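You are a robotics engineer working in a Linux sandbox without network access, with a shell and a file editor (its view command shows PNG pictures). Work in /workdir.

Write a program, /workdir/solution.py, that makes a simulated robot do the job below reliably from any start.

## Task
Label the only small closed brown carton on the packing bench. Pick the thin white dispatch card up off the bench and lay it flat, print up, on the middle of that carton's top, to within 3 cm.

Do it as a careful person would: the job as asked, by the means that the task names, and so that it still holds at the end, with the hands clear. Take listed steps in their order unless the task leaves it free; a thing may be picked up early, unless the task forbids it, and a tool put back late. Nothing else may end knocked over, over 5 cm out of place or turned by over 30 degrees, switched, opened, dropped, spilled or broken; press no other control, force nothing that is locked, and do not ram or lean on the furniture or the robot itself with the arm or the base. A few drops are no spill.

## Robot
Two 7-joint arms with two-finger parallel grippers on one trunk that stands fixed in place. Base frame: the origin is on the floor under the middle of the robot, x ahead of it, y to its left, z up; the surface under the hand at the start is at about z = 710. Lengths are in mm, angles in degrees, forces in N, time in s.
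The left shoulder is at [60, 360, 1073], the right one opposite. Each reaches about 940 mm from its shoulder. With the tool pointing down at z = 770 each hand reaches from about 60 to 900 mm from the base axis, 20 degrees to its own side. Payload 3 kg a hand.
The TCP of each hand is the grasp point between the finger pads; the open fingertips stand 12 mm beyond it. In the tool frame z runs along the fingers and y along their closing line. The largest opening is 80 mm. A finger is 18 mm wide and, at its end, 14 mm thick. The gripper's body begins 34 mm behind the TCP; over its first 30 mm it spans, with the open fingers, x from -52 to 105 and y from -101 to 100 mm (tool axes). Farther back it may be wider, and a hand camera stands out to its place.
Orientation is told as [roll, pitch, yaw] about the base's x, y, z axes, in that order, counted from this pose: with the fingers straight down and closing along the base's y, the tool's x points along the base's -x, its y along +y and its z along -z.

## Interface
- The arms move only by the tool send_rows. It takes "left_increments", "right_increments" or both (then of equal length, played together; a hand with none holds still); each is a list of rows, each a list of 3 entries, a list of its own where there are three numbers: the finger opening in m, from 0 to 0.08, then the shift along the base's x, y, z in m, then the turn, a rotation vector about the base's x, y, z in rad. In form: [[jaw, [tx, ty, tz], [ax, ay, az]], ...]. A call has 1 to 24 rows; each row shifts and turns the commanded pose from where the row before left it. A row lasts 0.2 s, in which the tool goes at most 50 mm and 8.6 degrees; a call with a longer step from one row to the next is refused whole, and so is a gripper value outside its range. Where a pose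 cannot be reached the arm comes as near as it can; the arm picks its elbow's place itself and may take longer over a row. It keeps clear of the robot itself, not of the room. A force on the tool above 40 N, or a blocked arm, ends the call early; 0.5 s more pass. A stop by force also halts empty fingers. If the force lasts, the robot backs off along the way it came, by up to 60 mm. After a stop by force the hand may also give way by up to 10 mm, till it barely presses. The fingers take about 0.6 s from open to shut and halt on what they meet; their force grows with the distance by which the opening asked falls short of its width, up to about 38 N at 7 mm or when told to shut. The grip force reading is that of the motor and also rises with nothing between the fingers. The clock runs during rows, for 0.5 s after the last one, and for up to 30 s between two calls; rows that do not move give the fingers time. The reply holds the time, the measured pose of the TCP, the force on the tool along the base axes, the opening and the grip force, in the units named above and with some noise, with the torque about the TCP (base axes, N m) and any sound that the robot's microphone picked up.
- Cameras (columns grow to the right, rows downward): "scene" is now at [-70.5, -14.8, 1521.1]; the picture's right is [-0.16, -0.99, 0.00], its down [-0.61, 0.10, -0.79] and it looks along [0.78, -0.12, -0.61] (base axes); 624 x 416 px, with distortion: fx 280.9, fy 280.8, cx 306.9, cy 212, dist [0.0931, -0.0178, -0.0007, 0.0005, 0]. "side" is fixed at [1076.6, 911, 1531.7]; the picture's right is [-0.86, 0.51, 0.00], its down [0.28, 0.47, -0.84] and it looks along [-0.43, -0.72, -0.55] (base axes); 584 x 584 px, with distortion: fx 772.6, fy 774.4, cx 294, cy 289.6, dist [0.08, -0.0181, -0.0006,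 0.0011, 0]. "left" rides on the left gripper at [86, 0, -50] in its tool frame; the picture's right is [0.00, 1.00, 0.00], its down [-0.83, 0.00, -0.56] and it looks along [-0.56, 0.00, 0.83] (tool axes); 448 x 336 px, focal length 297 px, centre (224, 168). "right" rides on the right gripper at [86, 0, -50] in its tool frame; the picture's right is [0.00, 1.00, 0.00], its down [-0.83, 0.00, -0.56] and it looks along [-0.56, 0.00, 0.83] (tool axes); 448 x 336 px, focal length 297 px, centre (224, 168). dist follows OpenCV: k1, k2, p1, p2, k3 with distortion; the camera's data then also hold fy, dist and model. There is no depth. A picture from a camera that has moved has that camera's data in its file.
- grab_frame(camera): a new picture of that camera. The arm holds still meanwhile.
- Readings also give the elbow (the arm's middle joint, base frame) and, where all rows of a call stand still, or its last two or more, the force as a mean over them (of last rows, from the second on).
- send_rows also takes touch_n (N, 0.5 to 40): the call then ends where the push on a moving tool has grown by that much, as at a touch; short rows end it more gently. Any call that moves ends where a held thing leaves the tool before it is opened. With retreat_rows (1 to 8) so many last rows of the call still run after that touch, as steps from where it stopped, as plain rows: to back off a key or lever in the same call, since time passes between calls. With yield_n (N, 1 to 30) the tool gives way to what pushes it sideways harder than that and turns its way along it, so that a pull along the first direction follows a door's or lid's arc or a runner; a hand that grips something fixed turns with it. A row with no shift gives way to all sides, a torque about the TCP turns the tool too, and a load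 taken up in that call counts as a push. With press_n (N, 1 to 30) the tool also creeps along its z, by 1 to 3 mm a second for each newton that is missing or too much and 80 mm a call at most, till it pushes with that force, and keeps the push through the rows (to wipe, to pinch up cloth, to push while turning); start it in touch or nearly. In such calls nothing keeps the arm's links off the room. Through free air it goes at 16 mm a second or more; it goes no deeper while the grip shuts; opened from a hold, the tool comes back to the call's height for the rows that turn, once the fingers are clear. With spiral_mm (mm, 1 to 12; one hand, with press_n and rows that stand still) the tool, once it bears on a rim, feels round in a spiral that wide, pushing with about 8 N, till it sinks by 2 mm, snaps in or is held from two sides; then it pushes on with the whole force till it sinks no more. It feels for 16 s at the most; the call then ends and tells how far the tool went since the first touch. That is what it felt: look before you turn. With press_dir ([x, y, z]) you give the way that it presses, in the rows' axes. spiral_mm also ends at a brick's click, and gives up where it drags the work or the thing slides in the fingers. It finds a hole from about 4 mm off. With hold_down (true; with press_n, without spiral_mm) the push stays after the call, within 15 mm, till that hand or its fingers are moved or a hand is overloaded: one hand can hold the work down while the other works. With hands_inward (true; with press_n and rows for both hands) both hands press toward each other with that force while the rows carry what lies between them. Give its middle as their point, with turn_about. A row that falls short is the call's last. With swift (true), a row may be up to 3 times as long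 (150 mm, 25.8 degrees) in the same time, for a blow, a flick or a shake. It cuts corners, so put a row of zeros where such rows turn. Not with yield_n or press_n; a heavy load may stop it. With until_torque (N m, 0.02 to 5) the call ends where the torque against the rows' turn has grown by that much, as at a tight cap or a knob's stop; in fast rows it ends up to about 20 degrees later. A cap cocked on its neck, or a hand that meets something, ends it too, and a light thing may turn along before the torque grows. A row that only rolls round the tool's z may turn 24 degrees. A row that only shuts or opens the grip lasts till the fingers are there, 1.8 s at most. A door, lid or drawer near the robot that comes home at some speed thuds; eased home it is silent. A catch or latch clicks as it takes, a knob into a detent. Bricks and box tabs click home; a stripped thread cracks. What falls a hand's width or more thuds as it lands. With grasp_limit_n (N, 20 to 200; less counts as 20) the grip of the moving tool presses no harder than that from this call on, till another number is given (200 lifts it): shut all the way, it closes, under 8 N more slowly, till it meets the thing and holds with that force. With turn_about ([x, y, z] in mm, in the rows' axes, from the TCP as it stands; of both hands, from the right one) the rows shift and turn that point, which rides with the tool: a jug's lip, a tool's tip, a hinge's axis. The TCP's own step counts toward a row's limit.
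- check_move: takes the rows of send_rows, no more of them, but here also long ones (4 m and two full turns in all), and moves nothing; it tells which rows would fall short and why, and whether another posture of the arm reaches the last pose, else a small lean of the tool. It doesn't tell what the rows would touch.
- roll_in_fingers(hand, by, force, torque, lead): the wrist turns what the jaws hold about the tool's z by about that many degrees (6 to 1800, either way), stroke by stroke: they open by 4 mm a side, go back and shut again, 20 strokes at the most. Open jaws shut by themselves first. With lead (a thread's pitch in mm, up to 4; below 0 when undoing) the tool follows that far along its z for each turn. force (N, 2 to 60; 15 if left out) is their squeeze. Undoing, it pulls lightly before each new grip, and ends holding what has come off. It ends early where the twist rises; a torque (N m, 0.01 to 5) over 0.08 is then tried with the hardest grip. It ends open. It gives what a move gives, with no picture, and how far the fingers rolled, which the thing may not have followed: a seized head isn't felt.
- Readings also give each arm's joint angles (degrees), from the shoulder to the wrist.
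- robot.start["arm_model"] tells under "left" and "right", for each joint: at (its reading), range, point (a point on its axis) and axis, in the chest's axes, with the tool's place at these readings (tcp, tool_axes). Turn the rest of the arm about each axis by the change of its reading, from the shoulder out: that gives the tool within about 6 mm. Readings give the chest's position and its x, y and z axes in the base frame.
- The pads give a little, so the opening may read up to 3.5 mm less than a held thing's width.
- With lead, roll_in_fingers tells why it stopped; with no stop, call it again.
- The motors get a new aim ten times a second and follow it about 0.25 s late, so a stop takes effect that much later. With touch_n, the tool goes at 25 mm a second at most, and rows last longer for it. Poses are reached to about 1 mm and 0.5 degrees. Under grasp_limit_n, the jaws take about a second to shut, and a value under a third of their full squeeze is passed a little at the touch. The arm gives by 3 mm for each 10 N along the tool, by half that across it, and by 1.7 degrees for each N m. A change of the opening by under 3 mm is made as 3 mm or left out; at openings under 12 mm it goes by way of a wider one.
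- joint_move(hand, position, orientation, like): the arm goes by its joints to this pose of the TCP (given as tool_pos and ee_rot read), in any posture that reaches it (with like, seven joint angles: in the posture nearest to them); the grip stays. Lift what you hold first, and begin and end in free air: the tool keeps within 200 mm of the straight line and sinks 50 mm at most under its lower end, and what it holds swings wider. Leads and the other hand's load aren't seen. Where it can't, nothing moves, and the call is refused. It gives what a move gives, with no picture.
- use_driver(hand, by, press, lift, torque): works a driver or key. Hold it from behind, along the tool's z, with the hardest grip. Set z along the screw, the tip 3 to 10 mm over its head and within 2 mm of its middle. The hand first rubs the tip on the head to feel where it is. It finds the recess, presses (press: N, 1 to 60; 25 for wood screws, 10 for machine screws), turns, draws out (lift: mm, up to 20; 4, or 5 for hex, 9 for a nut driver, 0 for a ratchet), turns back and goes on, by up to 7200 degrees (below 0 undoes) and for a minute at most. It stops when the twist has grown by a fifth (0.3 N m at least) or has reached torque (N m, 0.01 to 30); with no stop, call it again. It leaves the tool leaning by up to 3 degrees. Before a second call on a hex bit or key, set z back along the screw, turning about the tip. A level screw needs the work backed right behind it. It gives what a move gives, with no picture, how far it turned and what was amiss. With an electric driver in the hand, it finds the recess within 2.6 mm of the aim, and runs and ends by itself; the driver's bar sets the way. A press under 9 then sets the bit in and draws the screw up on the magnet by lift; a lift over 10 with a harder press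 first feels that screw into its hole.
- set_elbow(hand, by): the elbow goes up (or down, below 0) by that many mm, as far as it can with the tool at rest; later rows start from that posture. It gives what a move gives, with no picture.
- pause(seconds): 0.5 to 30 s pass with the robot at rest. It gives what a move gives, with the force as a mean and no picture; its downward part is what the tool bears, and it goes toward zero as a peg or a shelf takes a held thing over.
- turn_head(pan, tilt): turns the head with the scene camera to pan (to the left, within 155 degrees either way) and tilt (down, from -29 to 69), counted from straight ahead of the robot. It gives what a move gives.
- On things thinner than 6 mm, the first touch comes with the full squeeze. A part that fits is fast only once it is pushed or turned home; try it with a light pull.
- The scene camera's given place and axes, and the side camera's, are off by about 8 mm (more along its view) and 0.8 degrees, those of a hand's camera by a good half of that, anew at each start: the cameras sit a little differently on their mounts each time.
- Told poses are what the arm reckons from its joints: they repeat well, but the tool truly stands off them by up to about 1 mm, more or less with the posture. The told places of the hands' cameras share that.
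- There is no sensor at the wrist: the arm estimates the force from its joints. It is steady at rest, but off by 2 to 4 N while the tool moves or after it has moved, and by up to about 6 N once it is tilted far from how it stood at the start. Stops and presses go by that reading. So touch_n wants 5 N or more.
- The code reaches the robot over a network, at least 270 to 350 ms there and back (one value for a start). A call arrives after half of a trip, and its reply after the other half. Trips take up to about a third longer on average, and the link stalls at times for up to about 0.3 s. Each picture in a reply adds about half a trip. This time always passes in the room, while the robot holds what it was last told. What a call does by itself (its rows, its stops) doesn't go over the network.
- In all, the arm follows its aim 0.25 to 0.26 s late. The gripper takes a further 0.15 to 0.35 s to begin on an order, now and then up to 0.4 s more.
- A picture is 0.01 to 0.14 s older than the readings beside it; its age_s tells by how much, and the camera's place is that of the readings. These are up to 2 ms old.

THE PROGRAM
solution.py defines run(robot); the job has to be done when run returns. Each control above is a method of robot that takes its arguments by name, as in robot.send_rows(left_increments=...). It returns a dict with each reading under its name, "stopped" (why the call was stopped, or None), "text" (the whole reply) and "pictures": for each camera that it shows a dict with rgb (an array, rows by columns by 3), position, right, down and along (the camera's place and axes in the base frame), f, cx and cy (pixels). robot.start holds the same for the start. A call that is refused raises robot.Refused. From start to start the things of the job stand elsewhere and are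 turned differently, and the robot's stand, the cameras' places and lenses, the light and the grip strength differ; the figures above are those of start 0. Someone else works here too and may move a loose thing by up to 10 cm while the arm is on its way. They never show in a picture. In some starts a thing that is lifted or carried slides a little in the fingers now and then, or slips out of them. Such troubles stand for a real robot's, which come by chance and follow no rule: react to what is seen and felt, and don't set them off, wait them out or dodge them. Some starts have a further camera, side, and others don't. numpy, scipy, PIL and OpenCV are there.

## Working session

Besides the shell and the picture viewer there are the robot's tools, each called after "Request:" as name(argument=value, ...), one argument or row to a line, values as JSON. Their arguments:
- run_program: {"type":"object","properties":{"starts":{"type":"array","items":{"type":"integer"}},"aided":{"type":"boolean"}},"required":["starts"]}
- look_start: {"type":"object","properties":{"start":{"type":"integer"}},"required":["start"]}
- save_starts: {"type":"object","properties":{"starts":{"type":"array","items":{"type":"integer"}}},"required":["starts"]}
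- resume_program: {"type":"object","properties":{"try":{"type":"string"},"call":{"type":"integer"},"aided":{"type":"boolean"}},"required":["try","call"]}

Start 0 reads:
t: 0.0
left_tool_pos: [501.3, 225.0, 1013.2]
left_ee_rot: [0.0, 0.0, 0.0]
left_contact_force: [0.0, 0.0, 0.0]
left_torque: [0.0, 0.0, 0.0]
left_gripper_width: 80.2
left_finger_force: 0.0
left_joint angles: [10.5, -10.6, 6.4, 139.7, 1.5, 50.8, 15.8]
left_elbow: [80.2, 346.9, 1399.0]
right_tool_pos: [556.4, -336.1, 973.2]
right_ee_rot: [0.0, 0.0, 0.0]
right_contact_force: [0.0, 0.0, 0.0]
right_torque: [0.0, 0.0, 0.0]
right_gripper_width: 80.2
right_finger_force: 0.1
right_joint angles: [2.0, -0.9, 0.8, 135.4, 0.0, 45.5, 2.8]
right_elbow: [137.1, -356.0, 1390.0]
chest position: [0.1, 0.1, 1073.1]
chest axes: [[1.0, -0.0002, 0.0], [0.0002, 1.0, 0.0], [0.0, 0.0, 1.0]]
head pan, tilt: [-9.0, 37.9]
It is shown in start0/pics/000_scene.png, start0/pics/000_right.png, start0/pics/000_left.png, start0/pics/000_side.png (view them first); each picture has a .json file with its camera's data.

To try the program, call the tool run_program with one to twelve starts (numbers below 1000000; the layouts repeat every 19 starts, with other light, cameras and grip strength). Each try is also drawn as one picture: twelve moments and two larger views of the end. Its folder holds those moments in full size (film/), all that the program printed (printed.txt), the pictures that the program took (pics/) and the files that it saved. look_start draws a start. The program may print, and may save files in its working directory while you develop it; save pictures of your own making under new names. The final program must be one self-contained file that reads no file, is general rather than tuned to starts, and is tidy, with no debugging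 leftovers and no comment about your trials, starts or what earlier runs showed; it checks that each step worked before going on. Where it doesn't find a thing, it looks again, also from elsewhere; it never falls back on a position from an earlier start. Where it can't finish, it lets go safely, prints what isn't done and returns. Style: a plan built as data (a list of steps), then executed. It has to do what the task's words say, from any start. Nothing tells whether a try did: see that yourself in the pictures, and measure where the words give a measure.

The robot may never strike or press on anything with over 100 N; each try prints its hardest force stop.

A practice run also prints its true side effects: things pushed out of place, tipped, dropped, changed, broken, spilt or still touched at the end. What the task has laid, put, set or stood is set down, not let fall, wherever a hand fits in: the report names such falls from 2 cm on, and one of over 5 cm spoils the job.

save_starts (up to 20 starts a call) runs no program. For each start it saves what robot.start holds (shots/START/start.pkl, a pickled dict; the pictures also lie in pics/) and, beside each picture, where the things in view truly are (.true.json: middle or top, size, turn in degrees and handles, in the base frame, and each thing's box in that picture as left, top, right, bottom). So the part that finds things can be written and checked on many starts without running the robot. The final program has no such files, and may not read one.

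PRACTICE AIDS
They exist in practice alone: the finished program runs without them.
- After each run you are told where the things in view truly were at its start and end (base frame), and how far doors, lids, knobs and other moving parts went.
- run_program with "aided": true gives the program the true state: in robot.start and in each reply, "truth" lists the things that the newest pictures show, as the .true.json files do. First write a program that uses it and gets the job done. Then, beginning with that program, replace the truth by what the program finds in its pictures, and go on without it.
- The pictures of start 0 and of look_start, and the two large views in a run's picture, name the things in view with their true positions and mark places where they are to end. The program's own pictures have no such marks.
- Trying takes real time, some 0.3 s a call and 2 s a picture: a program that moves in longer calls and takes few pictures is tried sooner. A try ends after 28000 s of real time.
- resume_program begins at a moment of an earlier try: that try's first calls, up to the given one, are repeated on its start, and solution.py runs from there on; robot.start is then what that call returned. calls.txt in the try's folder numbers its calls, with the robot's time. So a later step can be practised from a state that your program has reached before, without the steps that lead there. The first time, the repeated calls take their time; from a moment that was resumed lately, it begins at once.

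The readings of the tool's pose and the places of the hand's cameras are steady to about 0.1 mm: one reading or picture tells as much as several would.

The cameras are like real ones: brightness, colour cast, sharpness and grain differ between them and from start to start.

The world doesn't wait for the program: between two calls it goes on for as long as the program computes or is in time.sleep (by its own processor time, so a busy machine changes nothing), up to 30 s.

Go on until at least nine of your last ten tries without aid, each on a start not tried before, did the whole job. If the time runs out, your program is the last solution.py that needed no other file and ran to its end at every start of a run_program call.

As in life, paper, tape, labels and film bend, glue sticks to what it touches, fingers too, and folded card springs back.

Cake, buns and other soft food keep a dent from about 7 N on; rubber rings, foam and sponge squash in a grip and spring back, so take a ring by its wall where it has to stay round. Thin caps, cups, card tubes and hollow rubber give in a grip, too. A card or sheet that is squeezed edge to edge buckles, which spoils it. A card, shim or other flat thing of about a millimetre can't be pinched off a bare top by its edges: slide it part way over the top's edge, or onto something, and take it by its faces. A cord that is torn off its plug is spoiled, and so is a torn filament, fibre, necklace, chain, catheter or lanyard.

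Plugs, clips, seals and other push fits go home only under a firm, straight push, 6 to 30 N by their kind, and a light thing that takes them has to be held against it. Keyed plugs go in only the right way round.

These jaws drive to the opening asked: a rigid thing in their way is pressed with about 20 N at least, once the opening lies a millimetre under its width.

```bash
cd /workdir; ls -laR . | head -50; for f in start0/pics/*.json; do echo $f; cat $f; echo; done; nproc; python3 -c "import cv2, scipy, numpy; print(cv2.__version__, scipy.__version__, numpy.__version__)"
```

```text
.:
total 16
drwxr-xr-x  4 agent agent 4096 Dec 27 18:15 .
drwxr-xr-x 22 root  root  4096 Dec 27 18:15 ..
drwxr-xr-x  2 agent agent 4096 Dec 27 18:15 pics
drwxr-xr-x  3 agent agent 4096 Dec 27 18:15 start0

./pics:
total 8
drwxr-xr-x 2 agent agent 4096 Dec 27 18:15 .
drwxr-xr-x 4 agent agent 4096 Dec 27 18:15 ..

./start0:
total 12
drwxr-xr-x 3 agent agent 4096 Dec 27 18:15 .
drwxr-xr-x 4 agent agent 4096 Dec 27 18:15 ..
drwxr-xr-x 2 agent agent 4096 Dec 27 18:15 pics

./start0/pics:
total 1160
drwxr-xr-x 2 agent agent   4096 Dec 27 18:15 .
drwxr-xr-x 3 agent agent   4096 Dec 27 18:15 ..
-rw-r--r-- 1 agent agent    191 Jan  1  1970 000_left.json
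-rw-r--r-- 1 agent agent 174656 Jan  1  1970 000_left.png
-rw-r--r-- 1 agent agent    193 Jan  1  1970 000_right.json
-rw-r--r-- 1 agent agent 160339 Jan  1  1970 000_right.png
-rw-r--r-- 1 agent agent    274 Jan  1  1970 000_scene.json
-rw-r--r-- 1 agent agent 383367 Jan  1  1970 000_scene.png
-rw-r--r-- 1 agent agent    274 Jan  1  1970 000_side.json
-rw-r--r-- 1 agent agent 437006 Jan  1  1970 000_side.png
start0/pics/000_left.json
{"position": [415.3, 224.7, 1063.0], "right": [-0.0011, 1.0, -0.0003], "down": [0.8264, 0.001, 0.563], "along": [0.563, 0.0004, -0.8264], "f": 296.7, "cx": 224.0, "cy": 168.0, "age_s": 0.037}
start0/pics/000_right.json
{"position": [470.1, -335.6, 1023.3], "right": [-0.0013, 1.0, 0.0002], "down": [0.8265, 0.001, 0.5629], "along": [0.5629, 0.0009, -0.8265], "f": 296.7, "cx": 224.0, "cy": 168.0, "age_s": 0.041}
start0/pics/000_scene.json
{"position": [-70.5, -14.8, 1521.1], "right": [-0.1566, -0.9877, 0.0], "down": [-0.6064, 0.0961, -0.7893], "along": [0.7796, -0.1236, -0.614], "f": 280.9, "cx": 306.9, "cy": 212.0, "fy": 280.8, "dist": [0.0931, -0.0178, -0.0007, 0.0005, 0], "model": "radial", "age_s": 0.04}
start0/pics/000_side.json
{"position": [1076.6, 911.0, 1531.7], "right": [-0.8601, 0.5101, 0.0], "down": [0.2802, 0.4725, -0.8356], "along": [-0.4262, -0.7187, -0.5493], "f": 772.6, "cx": 294.0, "cy": 289.6, "fy": 774.4, "dist": [0.08, -0.0181, -0.0006, 0.0011, 0], "model": "radial", "age_s": 0.038}
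2
4.12.0 1.16.1 2.3.5
```

View /workdir/start0/pics/000_scene.png

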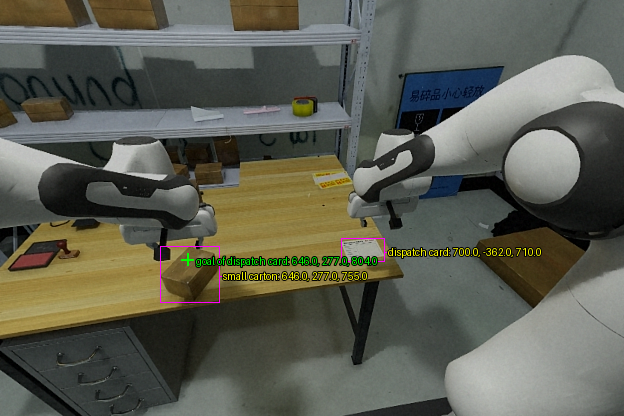

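View /workdir/start0/pics/000_side.png

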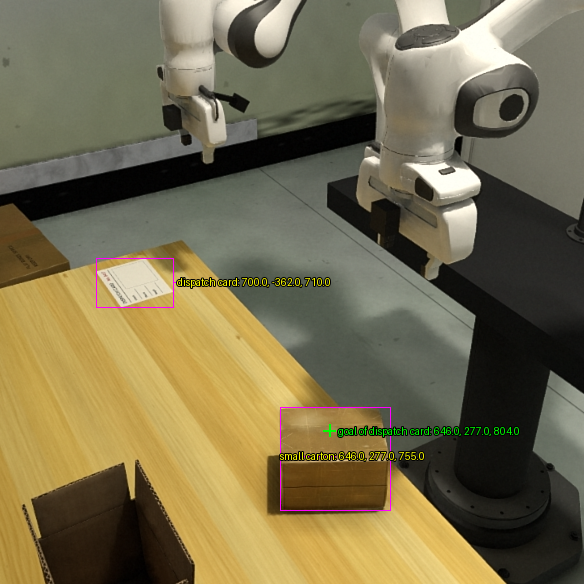

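View /workdir/start0/pics/000_left.png

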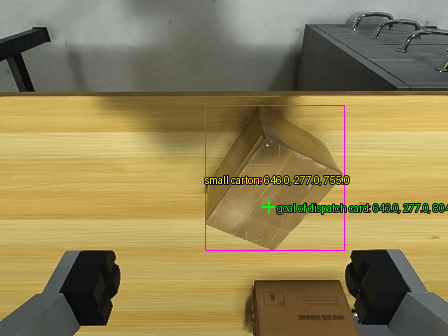

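View /workdir/start0/pics/000_right.png

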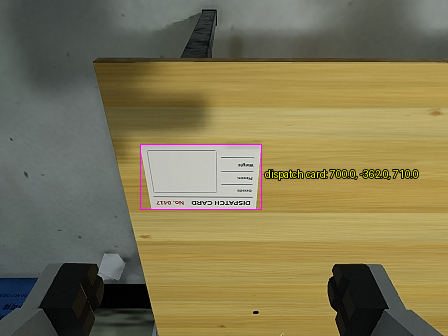

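Request:
save_starts(
  starts=[0,1,2,3,4,5,6,7,8,9,10,11,12,13,14,15,16,17,18],
)

```text
shots/0: start.pkl, pics/000_scene.true.json, pics/000_right.true.json, pics/000_left.true.json, pics/000_side.true.json
shots/1: start.pkl, pics/000_scene.true.json, pics/000_right.true.json, pics/000_left.true.json, pics/000_side.true.json
shots/2: start.pkl, pics/000_scene.true.json, pics/000_right.true.json, pics/000_left.true.json, pics/000_side.true.json
shots/3: start.pkl, pics/000_scene.true.json, pics/000_right.true.json, pics/000_left.true.json, pics/000_side.true.json
shots/4: start.pkl, pics/000_scene.true.json, pics/000_right.true.json, pics/000_left.true.json, pics/000_side.true.json
shots/5: start.pkl, pics/000_scene.true.json, pics/000_right.true.json, pics/000_left.true.json, pics/000_side.true.json
shots/6: start.pkl, pics/000_scene.true.json, pics/000_right.true.json, pics/000_left.true.json, pics/000_side.true.json
shots/7: start.pkl, pics/000_scene.true.json, pics/000_right.true.json, pics/000_left.true.json, pics/000_side.true.json
shots/8: start.pkl, pics/000_scene.true.json, pics/000_right.true.json, pics/000_left.true.json, pics/000_side.true.json
shots/9: start.pkl, pics/000_scene.true.json, pics/000_right.true.json, pics/000_left.true.json, pics/000_side.true.json
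shots/10: start.pkl, pics/000_scene.true.json, pics/000_right.true.json, pics/000_left.true.json, pics/000_side.true.json
shots/11: start.pkl, pics/000_scene.true.json, pics/000_right.true.json, pics/000_left.true.json, pics/000_side.true.json
shots/12: start.pkl, pics/000_scene.true.json, pics/000_right.true.json, pics/000_left.true.json, pics/000_side.true.json
shots/13: start.pkl, pics/000_scene.true.json, pics/000_right.true.json, pics/000_left.true.json, pics/000_side.true.json
shots/14: start.pkl, pics/000_scene.true.json, pics/000_right.true.json, pics/000_left.true.json, pics/000_side.true.json
shots/15: start.pkl, pics/000_scene.true.json, pics/000_right.true.json, pics/000_left.true.json, pics/000_side.true.json
shots/16: start.pkl, pics/000_scene.true.json, pics/000_right.true.json, pics/000_left.true.json, pics/000_side.true.json
shots/17: start.pkl, pics/000_scene.true.json, pics/000_right.true.json, pics/000_left.true.json, pics/000_side.true.json
shots/18: start.pkl, pics/000_scene.true.json, pics/000_right.true.json, pics/000_left.true.json, pics/000_side.true.json
```

```bash
cd /workdir; ls shots/0 shots/0/pics; for f in shots/0/pics/*.true.json; do echo $f; cat $f; echo; done; python3 -c "
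import pickle
d=pickle.load(open('shots/0/start.pkl','rb'))
for k,v in d.items():
    if k=='pictures':
        for c,p in v.items(): print(c,{a:(b if a!='rgb' else b.shape) for a,b in p.items()})
    else: print(k,':',v)
"
```

```text
shots/0:
pics
start.pkl

shots/0/pics:
000_left.json
000_left.png
000_left.true.json
000_right.json
000_right.png
000_right.true.json
000_scene.json
000_scene.png
000_scene.true.json
000_side.json
000_side.png
000_side.true.json
shots/0/pics/000_left.true.json
{"time_s": 0.0, "things": [{"name": "dispatch card", "centre": [700.0, -362.0, 710.0], "size": [148.0, 105.0, 0.0], "yaw": -90.0, "tilt": 0, "foot_top_z": [710.0, 710.0]}, {"name": "small carton", "centre": [646.0, 277.0, 755.0], "size": [105.0, 142.0, 91.0], "yaw": -119.0, "tilt": 0, "foot_top_z": [710.0, 801.0], "box": [205, 105, 344, 250]}]}
shots/0/pics/000_right.true.json
{"time_s": 0.0, "things": [{"name": "dispatch card", "centre": [700.0, -362.0, 710.0], "size": [148.0, 105.0, 0.0], "yaw": -90.0, "tilt": 0, "foot_top_z": [710.0, 710.0], "box": [140, 144, 261, 209]}, {"name": "small carton", "centre": [646.0, 277.0, 755.0], "size": [105.0, 142.0, 91.0], "yaw": -119.0, "tilt": 0, "foot_top_z": [710.0, 801.0]}]}
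shots/0/pics/000_scene.true.json
{"time_s": 0.0, "things": [{"name": "dispatch card", "centre": [700.0, -362.0, 710.0], "size": [148.0, 105.0, 0.0], "yaw": -90.0, "tilt": 0, "foot_top_z": [710.0, 710.0], "box": [341, 238, 384, 261]}, {"name": "small carton", "centre": [646.0, 277.0, 755.0], "size": [105.0, 142.0, 91.0], "yaw": -119.0, "tilt": 0, "foot_top_z": [710.0, 801.0], "box": [160, 246, 219, 302]}]}
shots/0/pics/000_side.true.json
{"time_s": 0.0, "things": [{"name": "dispatch card", "centre": [700.0, -362.0, 710.0], "size": [148.0, 105.0, 0.0], "yaw": -90.0, "tilt": 0, "foot_top_z": [710.0, 710.0], "box": [96, 258, 173, 307]}, {"name": "small carton", "centre": [646.0, 277.0, 755.0], "size": [105.0, 142.0, 91.0], "yaw": -119.0, "tilt": 0, "foot_top_z": [710.0, 801.0], "box": [280, 407, 390, 510]}]}
stopped : None
text : t: 0.0
left_tool_pos: [501.3, 225.0, 1013.2]
left_ee_rot: [0.0, 0.0, 0.0]
left_contact_force: [0.0, 0.0, 0.0]
left_torque: [0.0, 0.0, 0.0]
left_gripper_width: 80.2
left_finger_force: 0.0
left_joint angles: [10.5, -10.6, 6.4, 139.7, 1.5, 50.8, 15.8]
left_elbow: [80.2, 346.9, 1399.0]
right_tool_pos: [556.4, -336.1, 973.2]
right_ee_rot: [0.0, 0.0, 0.0]
right_contact_force: [0.0, 0.0, 0.0]
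right_torque: [0.0, 0.0, 0.0]
right_gripper_width: 80.2
right_finger_force: 0.1
right_joint angles: [2.0, -0.9, 0.8, 135.4, 0.0, 45.5, 2.8]
right_elbow: [137.1, -356.0, 1390.0]
chest position: [0.1, 0.1, 1073.1]
chest axes: [[1.0, -0.0002, 0.0], [0.0002, 1.0, 0.0], [0.0, 0.0, 1.0]]
head pan, tilt: [-9.0, 37.9]
t : 0.0
left_tool_pos : [501.3, 225.0, 1013.2]
left_ee_rot : [0.0, 0.0, 0.0]
left_contact_force : [0.0, 0.0, 0.0]
left_torque : [0.0, 0.0, 0.0]
left_gripper_width : 80.2
left_finger_force : 0.0
left_joint angles : [10.5, -10.6, 6.4, 139.7, 1.5, 50.8, 15.8]
left_elbow : [80.2, 346.9, 1399.0]
right_tool_pos : [556.4, -336.1, 973.2]
right_ee_rot : [0.0, 0.0, 0.0]
right_contact_force : [0.0, 0.0, 0.0]
right_torque : [0.0, 0.0, 0.0]
right_gripper_width : 80.2
right_finger_force : 0.1
right_joint angles : [2.0, -0.9, 0.8, 135.4, 0.0, 45.5, 2.8]
right_elbow : [137.1, -356.0, 1390.0]
chest position : [0.1, 0.1, 1073.1]
chest axes : [[1.0, -0.0002, 0.0], [0.0002, 1.0, 0.0], [0.0, 0.0, 1.0]]
head pan, tilt : [-9.0, 37.9]
scene {'position': array([ -70.5,  -14.8, 1521.1]), 'right': array([-0.1566, -0.9877,  0.    ]), 'down': array([-0.6064,  0.0961, -0.7893]), 'along': array([ 0.7796, -0.1236, -0.614 ]), 'f': 280.9, 'cx': 306.9, 'cy': 212.0, 'fy': 280.8, 'dist': array([ 0.0931, -0.0178, -0.0007,  0.0005,  0.    ]), 'model': 'radial', 'age_s': 0.04, 'rgb': (416, 624, 3)}
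right {'position': array([ 470.1, -335.6, 1023.3]), 'right': array([-1.3e-03,  1.0e+00,  2.0e-04]), 'down': array([0.8265, 0.001 , 0.5629]), 'along': array([ 0.5629,  0.0009, -0.8265]), 'f': 296.7, 'cx': 224.0, 'cy': 168.0, 'age_s': 0.041, 'rgb': (336, 448, 3)}
left {'position': array([ 415.3,  224.7, 1063. ]), 'right': array([-1.1e-03,  1.0e+00, -3.0e-04]), 'down': array([0.8264, 0.001 , 0.563 ]), 'along': array([ 5.630e-01,  4.000e-04, -8.264e-01]), 'f': 296.7, 'cx': 224.0, 'cy': 168.0, 'age_s': 0.037, 'rgb': (336, 448, 3)}
side {'position': array([1076.6,  911. , 1531.7]), 'right': array([-0.8601,  0.5101,  0.    ]), 'down': array([ 0.2802,  0.4725, -0.8356]), 'along': array([-0.4262, -0.7187, -0.5493]), 'f': 772.6, 'cx': 294.0, 'cy': 289.6, 'fy': 774.4, 'dist': array([ 0.08  , -0.0181, -0.0006,  0.0011,  0.    ]), 'model': 'radial', 'age_s': 0.038, 'rgb': (584, 584, 3)}
arm_model : {'left': {'at': [10.5, -10.62, 6.41, 139.74, 1.53, 50.81, 15.83], 'range': [[-164.0, 164.0], [-99.0, 99.0], [-164.0, 164.0], [6.0, 174.0], [-164.0, 164.0], [-33.0, 179.0], [-209.0, 119.0]], 'point': [[60.0, 360.0, 0.0], [60.0, 360.0, 0.0], [2.8, 370.6, 310.6], [80.3, 346.9, 325.7], [416.2, 249.3, 147.1], [416.2, 249.3, 147.1], [500.9, 225.3, 40.1]], 'axis': [[0.0, 0.0, -1.0], [0.1822, 0.9833, 0.0], [0.1811, -0.0336, -0.9829], [0.289, 0.9571, 0.0206], [-0.7458, 0.2116, 0.6317], [0.2729, 0.9621, -0.0001], [-0.0002, 0.0002, 1.0]], 'slides': [False, False, False, False, False, False, False], 'tcp': [500.9, 225.2, -59.9], 'tool_axes': [[-1.0, 0.0001, -0.0002], [0.0001, 1.0, -0.0002], [0.0002, -0.0002, -1.0]]}, 'right': {'at': [1.97, -0.94, 0.82, 135.41, 0.02, 45.54, 2.76], 'range': [[-164.0, 164.0], [-99.0, 99.0], [-164.0, 164.0], [6.0, 174.0], [-164.0, 164.0], [-33.0, 179.0], [-209.0, 119.0]],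 'point': [[60.0, -360.0, 0.0], [60.0, -360.0, 0.0], [54.8, -360.2, 316.0], [137.2, -356.2, 317.3], [468.6, -340.1, 107.2], [468.6, -340.1, 107.2], [556.5, -335.8, 0.2]], 'axis': [[0.0, 0.0, 1.0], [-0.0343, 0.9994, 0.0], [-0.0165, -0.0006, 0.9999], [-0.0486, 0.9988, -0.0002], [0.7128, 0.0345, -0.7005], [-0.0483, 0.9988, 0.0], [-0.0002, 0.0, -1.0]], 'slides': [False, False, False, False, False, False, False], 'tcp': [556.5, -335.8, -99.8], 'tool_axes': [[-1.0, -0.0002, 0.0002], [-0.0002, 1.0, 0.0], [-0.0002, 0.0, -1.0]]}}
```

```bash
cd /workdir; python3 -c "
import pickle,json
from PIL import Image, ImageDraw
import numpy as np
for s in range(19):
    d=pickle.load(open(f'shots/{s}/start.pkl','rb'))
    t=json.load(open(f'shots/{s}/pics/000_scene.true.json'))
    print(s,[(x['name'][:8],x['centre'],x['size'],x['yaw']) for x in t['things']], d['left_tool_pos'],d['right_tool_pos'],d['head pan, tilt'],d['pictures']['scene']['position'], d['chest position'])
for cam,cols in (('scene',3),('left',4),('right',4),('side',3)):
  ims=[]
  for s in range(19):
    d=pickle.load(open(f'shots/{s}/start.pkl','rb'))
    if cam in d['pictures']:
        im=Image.fromarray(d['pictures'][cam]['rgb']); ImageDraw.Draw(im).text((4,4),str(s),fill=(255,0,0)); ims.append(im)
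  w,h=ims[0].size
  per=cols*(3 if cam!='side' else 2) if cam in('scene','side') else 20
  for k in range(0,len(ims),per):
    sub=ims[k:k+per]
    M=Image.new('RGB',(w*cols,h*((len(sub)+cols-1)//cols)))
    for i,im in enumerate(sub): M.paste(im,(w*(i%cols),h*(i//cols)))
    M.save(f'/tmp/m_{cam}_{k//per}.png')
"; ls /tmp/m_*
```

```text
0 [('dispatch', [700.0, -362.0, 710.0], [148.0, 105.0, 0.0], -90.0), ('small ca', [646.0, 277.0, 755.0], [105.0, 142.0, 91.0], -119.0)] [501.3, 225.0, 1013.2] [556.4, -336.1, 973.2] [-9.0, 37.9] [ -70.5  -14.8 1521.1] [0.1, 0.1, 1073.1]
1 [('dispatch', [732.0, -295.0, 710.0], [148.0, 105.0, 0.0], -90.0), ('small ca', [685.0, 76.0, 755.0], [105.0, 142.0, 91.0], -52.0)] [478.4, 79.9, 1000.7] [520.0, -288.6, 943.2] [-0.3, 41.6] [-7.230e+01 -6.000e-01  1.515e+03] [-0.0, 0.1, 1073.0]Traceback (most recent call last):
  File "<string>", line 8, in <module>
    print(s,[(x['name'][:8],x['centre'],x['size'],x['yaw']) for x in t['things']], d['left_tool_pos'],d['right_tool_pos'],d['head pan, tilt'],d['pictures']['scene']['position'], d['chest position'])
                                        ~^^^^^^^^
KeyError: 'size'
ls: cannot access '/tmp/m_*': No such file or directory
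```

```bash
cd /workdir; cat shots/2/pics/000_scene.true.json; echo; python3 -c "
import pickle,json
from PIL import Image, ImageDraw
import numpy as np
for s in range(19):
    d=pickle.load(open(f'shots/{s}/start.pkl','rb'))
    t=json.load(open(f'shots/{s}/pics/000_scene.true.json'))
    print(s,[(x['name'][:18],x.get('centre'),x.get('size'),x.get('yaw')) for x in t['things']], d['left_tool_pos'],d['right_tool_pos'],d['head pan, tilt'], d['chest position'])
for cam,cols in (('scene',3),('left',4),('right',4),('side',3)):
  ims=[]
  for s in range(19):
    d=pickle.load(open(f'shots/{s}/start.pkl','rb'))
    if cam in d['pictures']:
        im=Image.fromarray(d['pictures'][cam]['rgb']); ImageDraw.Draw(im).text((4,4),str(s),fill=(255,0,0)); ims.append(im)
  w,h=ims[0].size
  per=cols*(3 if cam!='side' else 2) if cam in('scene','side') else 20
  for k in range(0,len(ims),per):
    sub=ims[k:k+per]
    M=Image.new('RGB',(w*cols,h*((len(sub)+cols-1)//cols)))
    for i,im in enumerate(sub): M.paste(im,(w*(i%cols),h*(i//cols)))
    M.save(f'/tmp/m_{cam}_{k//per}.png')
"; ls /tmp/m_*
```

```text
{"time_s": 0.0, "things": [{"name": "dispatch card", "centre": [724.0, -344.0, 710.0], "size": [148.0, 105.0, 0.0], "yaw": -90.0, "tilt": 0, "foot_top_z": [710.0, 710.0], "box": [369, 223, 418, 246]}, {"name": "small carton", "centre": [750.0, 36.0, 755.0], "size": [105.0, 142.0, 91.0], "yaw": -11.0, "tilt": 0, "foot_top_z": [710.0, 801.0], "box": [263, 206, 309, 246]}, {"name": "packing carton front flap", "centre": [970.0, 315.0, 870.0], "handles": [[968.0, 315.0, 892.0]], "moves": "turns", "axis": [0.0, -1.0, 0.0], "pivot": [973.0, 315.0, 842.0], "now": 6.0, "shut_open": [-90.0, 60.0], "box": [190, 168, 203, 175]}]}
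0 [('dispatch card', [700.0, -362.0, 710.0], [148.0, 105.0, 0.0], -90.0), ('small carton', [646.0, 277.0, 755.0], [105.0, 142.0, 91.0], -119.0)] [501.3, 225.0, 1013.2] [556.4, -336.1, 973.2] [-9.0, 37.9] [0.1, 0.1, 1073.1]
1 [('dispatch card', [732.0, -295.0, 710.0], [148.0, 105.0, 0.0], -90.0), ('small carton', [685.0, 76.0, 755.0], [105.0, 142.0, 91.0], -52.0)] [478.4, 79.9, 1000.7] [520.0, -288.6, 943.2] [-0.3, 41.6] [-0.0, 0.1, 1073.0]
2 [('dispatch card', [724.0, -344.0, 710.0], [148.0, 105.0, 0.0], -90.0), ('small carton', [750.0, 36.0, 755.0], [105.0, 142.0, 91.0], -11.0), ('packing carton fro', [970.0, 315.0, 870.0], None, None)] [631.9, 123.8, 954.4] [537.4, -398.7, 1035.0] [-2.5, 41.9] [0.0, 0.2, 1073.2]
3 [('dispatch card', [706.0, -275.0, 710.0], [148.0, 105.0, 0.0], -90.0), ('small carton', [581.0, 304.0, 755.0], [105.0, 142.0, 91.0], -136.0), ('packing carton fro', [870.0, 365.0, 870.0], None, None), ('packing carton rig', [930.0, 280.0, 866.0], None, None), ('packing carton lef', [930.0, 450.0, 866.0], None, None), ('packing carton', [930.0, 365.0, 773.0], [168.0, 118.0, 127.0], -90.0), ('packing carton bac', [989.0, 365.0, 870.0], None, None)] [583.8, 247.3, 960.9] [498.8, -143.4, 1021.9] [7.6, 57.5] [0.2, -0.0, 1072.9]
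4 [('dispatch card', [582.0, 82.0, 710.0], [148.0, 105.0, 0.0], -90.0), ('small carton', [802.0, 150.0, 755.0], [105.0, 142.0, 91.0], -26.0), ('packing carton fro', [870.0, 415.0, 870.0], None, None), ('packing carton rig', [930.0, 330.0, 866.0], None, None)] [511.5, 351.3, 1008.7] [538.7, -167.8, 998.0] [20.8, 58.3] [-0.0, 0.0, 1072.8]
5 [('dispatch card', [690.0, -177.0, 710.0], [148.0, 105.0, 0.0], -90.0), ('small carton', [623.0, 358.0, 755.0], [105.0, 142.0, 91.0], 163.0), ('packing carton fro', [870.0, 365.0, 870.0], None, None), ('packing carton lef', [930.0, 450.0, 866.0], None, None), ('packing carton rig', [930.0, 281.0, 866.0], None, None)] [549.0, 401.3, 1039.8] [515.7, -174.0, 977.2] [0.7, 52.4] [0.0, 0.0, 1072.9]
6 [('dispatch card', [763.0, -286.0, 710.0], [148.0, 105.0, 0.0], -90.0), ('small carton', [786.0, 55.0, 755.0], [105.0, 142.0, 91.0], -159.0)] [548.4, 152.8, 1015.8] [525.3, -317.6, 991.1] [-8.1, 54.0] [0.1, -0.1, 1073.1]
7 [('dispatch card', [743.0, -4.0, 710.0], [148.0, 105.0, 0.0], -90.0), ('small carton', [757.0, 217.0, 755.0], [105.0, 142.0, 91.0], -148.0), ('packing carton fro', [870.0, 365.0, 870.0], None, None)] [443.7, 288.5, 983.4] [591.4, -136.1, 1008.3] [13.8, 49.4] [-0.1, -0.0, 1073.0]
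8 [('dispatch card', [785.0, -233.0, 710.0], [148.0, 105.0, 0.0], -90.0), ('small carton', [846.0, 11.0, 755.0], [105.0, 142.0, 91.0], -83.0), ('packing carton fro', [870.0, 365.0, 870.0], None, None), ('packing carton rig', [930.0, 280.0, 866.0], None, None)] [558.5, 190.8, 1026.2] [429.3, -297.1, 971.2] [1.1, 50.4] [-0.2, -0.1, 1072.9]
9 [('dispatch card', [733.0, -325.0, 710.0], [148.0, 105.0, 0.0], -90.0), ('small carton', [889.0, 22.0, 755.0], [105.0, 142.0, 91.0], -82.0)] [558.6, 108.0, 1037.5] [522.5, -424.3, 1040.8] [9.6, 40.5] [-0.1, -0.1, 1073.0]
10 [('dispatch card', [743.0, -256.0, 710.0], [148.0, 105.0, 0.0], -90.0), ('small carton', [867.0, 194.0, 755.0], [105.0, 142.0, 91.0], 115.0), ('packing carton fro', [970.0, 365.0, 870.0], None, None)] [571.6, 242.9, 964.7] [594.9, -332.9, 954.1] [-4.0, 39.4] [0.0, -0.0, 1073.0]
11 [('dispatch card', [828.0, -358.0, 710.0], [148.0, 105.0, 0.0], -90.0), ('small carton', [768.0, 254.0, 755.0], [105.0, 142.0, 91.0], -23.0), ('packing carton fro', [920.0, 315.0, 870.0], None, None), ('packing carton rig', [980.0, 230.0, 866.0], None, None)] [558.0, 145.8, 939.0] [513.5, -317.2, 1042.5] [17.2, 50.0] [0.0, -0.0, 1072.9]
12 [('dispatch card', [746.0, -261.0, 710.0], [148.0, 105.0, 0.0], -90.0), ('small carton', [801.0, 51.0, 755.0], [105.0, 142.0, 91.0], 111.0), ('packing carton fro', [920.0, 415.0, 870.0], None, None), ('packing carton rig', [980.0, 331.0, 866.0], None, None)] [617.8, 230.0, 1008.1] [596.4, -337.4, 945.1] [-8.3, 53.6] [-0.1, -0.0, 1073.0]
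13 [('dispatch card', [610.0, -193.0, 710.0], [148.0, 105.0, 0.0], -90.0), ('small carton', [735.0, 78.0, 755.0], [105.0, 142.0, 91.0], -160.0)] [532.3, 227.6, 1010.4] [505.1, -240.5, 972.2] [-4.4, 33.2] [0.1, -0.1, 1073.0]
14 [('dispatch card', [832.0, -200.0, 710.0], [148.0, 105.0, 0.0], -90.0), ('small carton', [878.0, 136.0, 755.0], [105.0, 142.0, 91.0], -153.0), ('packing carton fro', [920.0, 365.0, 870.0], None, None), ('packing carton rig', [980.0, 280.0, 866.0], None, None)] [568.3, 175.8, 989.0] [441.9, -743.4, 986.9] [17.6, 33.1] [-0.1, -0.0, 1072.8]
15 [('dispatch card', [679.0, -94.0, 710.0], [148.0, 105.0, 0.0], -90.0), ('small carton', [645.0, 304.0, 755.0], [105.0, 142.0, 91.0], -135.0), ('packing carton fro', [870.0, 315.0, 870.0], None, None), ('packing carton rig', [930.0, 230.0, 866.0], None, None)] [521.1, 309.5, 976.1] [505.3, -163.3, 999.7] [12.2, 49.6] [0.1, 0.2, 1073.0]
16 [('dispatch card', [600.0, -303.0, 710.0], [148.0, 105.0, 0.0], -90.0), ('small carton', [692.0, 92.0, 755.0], [105.0, 142.0, 91.0], -30.0), ('packing carton fro', [920.0, 365.0, 870.0], None, None)] [646.8, 112.8, 945.1] [471.5, -357.2, 1022.7] [-6.5, 50.8] [0.1, 0.0, 1072.9]
17 [('dispatch card', [700.0, -363.0, 710.0], [148.0, 105.0, 0.0], -90.0), ('small carton', [811.0, 26.0, 755.0], [105.0, 142.0, 91.0], 78.0), ('packing carton fro', [920.0, 365.0, 870.0], None, None), ('packing carton rig', [980.0, 280.0, 866.0], None, None), ('packing carton', [980.0, 365.0, 773.0], [168.0, 118.0, 127.0], -90.0)] [635.7, 165.7, 965.4] [551.9, -316.1, 985.6] [-13.1, 38.0] [-0.0, -0.2, 1073.1]
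18 [('dispatch card', [638.0, -175.0, 710.0], [148.0, 105.0, 0.0], -90.0), ('small carton', [597.0, 120.0, 755.0], [105.0, 142.0, 91.0], 174.0), ('packing carton fro', [920.0, 365.0, 870.0], None, None), ('packing carton rig', [980.0, 281.0, 866.0], None, None)] [642.0, 173.8, 1033.1] [504.0, -194.1, 950.2] [4.0, 52.7] [-0.1, 0.0, 1073.0]
/tmp/m_left_0.png
/tmp/m_right_0.png
/tmp/m_scene_0.png
/tmp/m_scene_1.png
/tmp/m_scene_2.png
/tmp/m_side_0.png
/tmp/m_side_1.png
/tmp/m_side_2.png
/tmp/m_side_3.png
```

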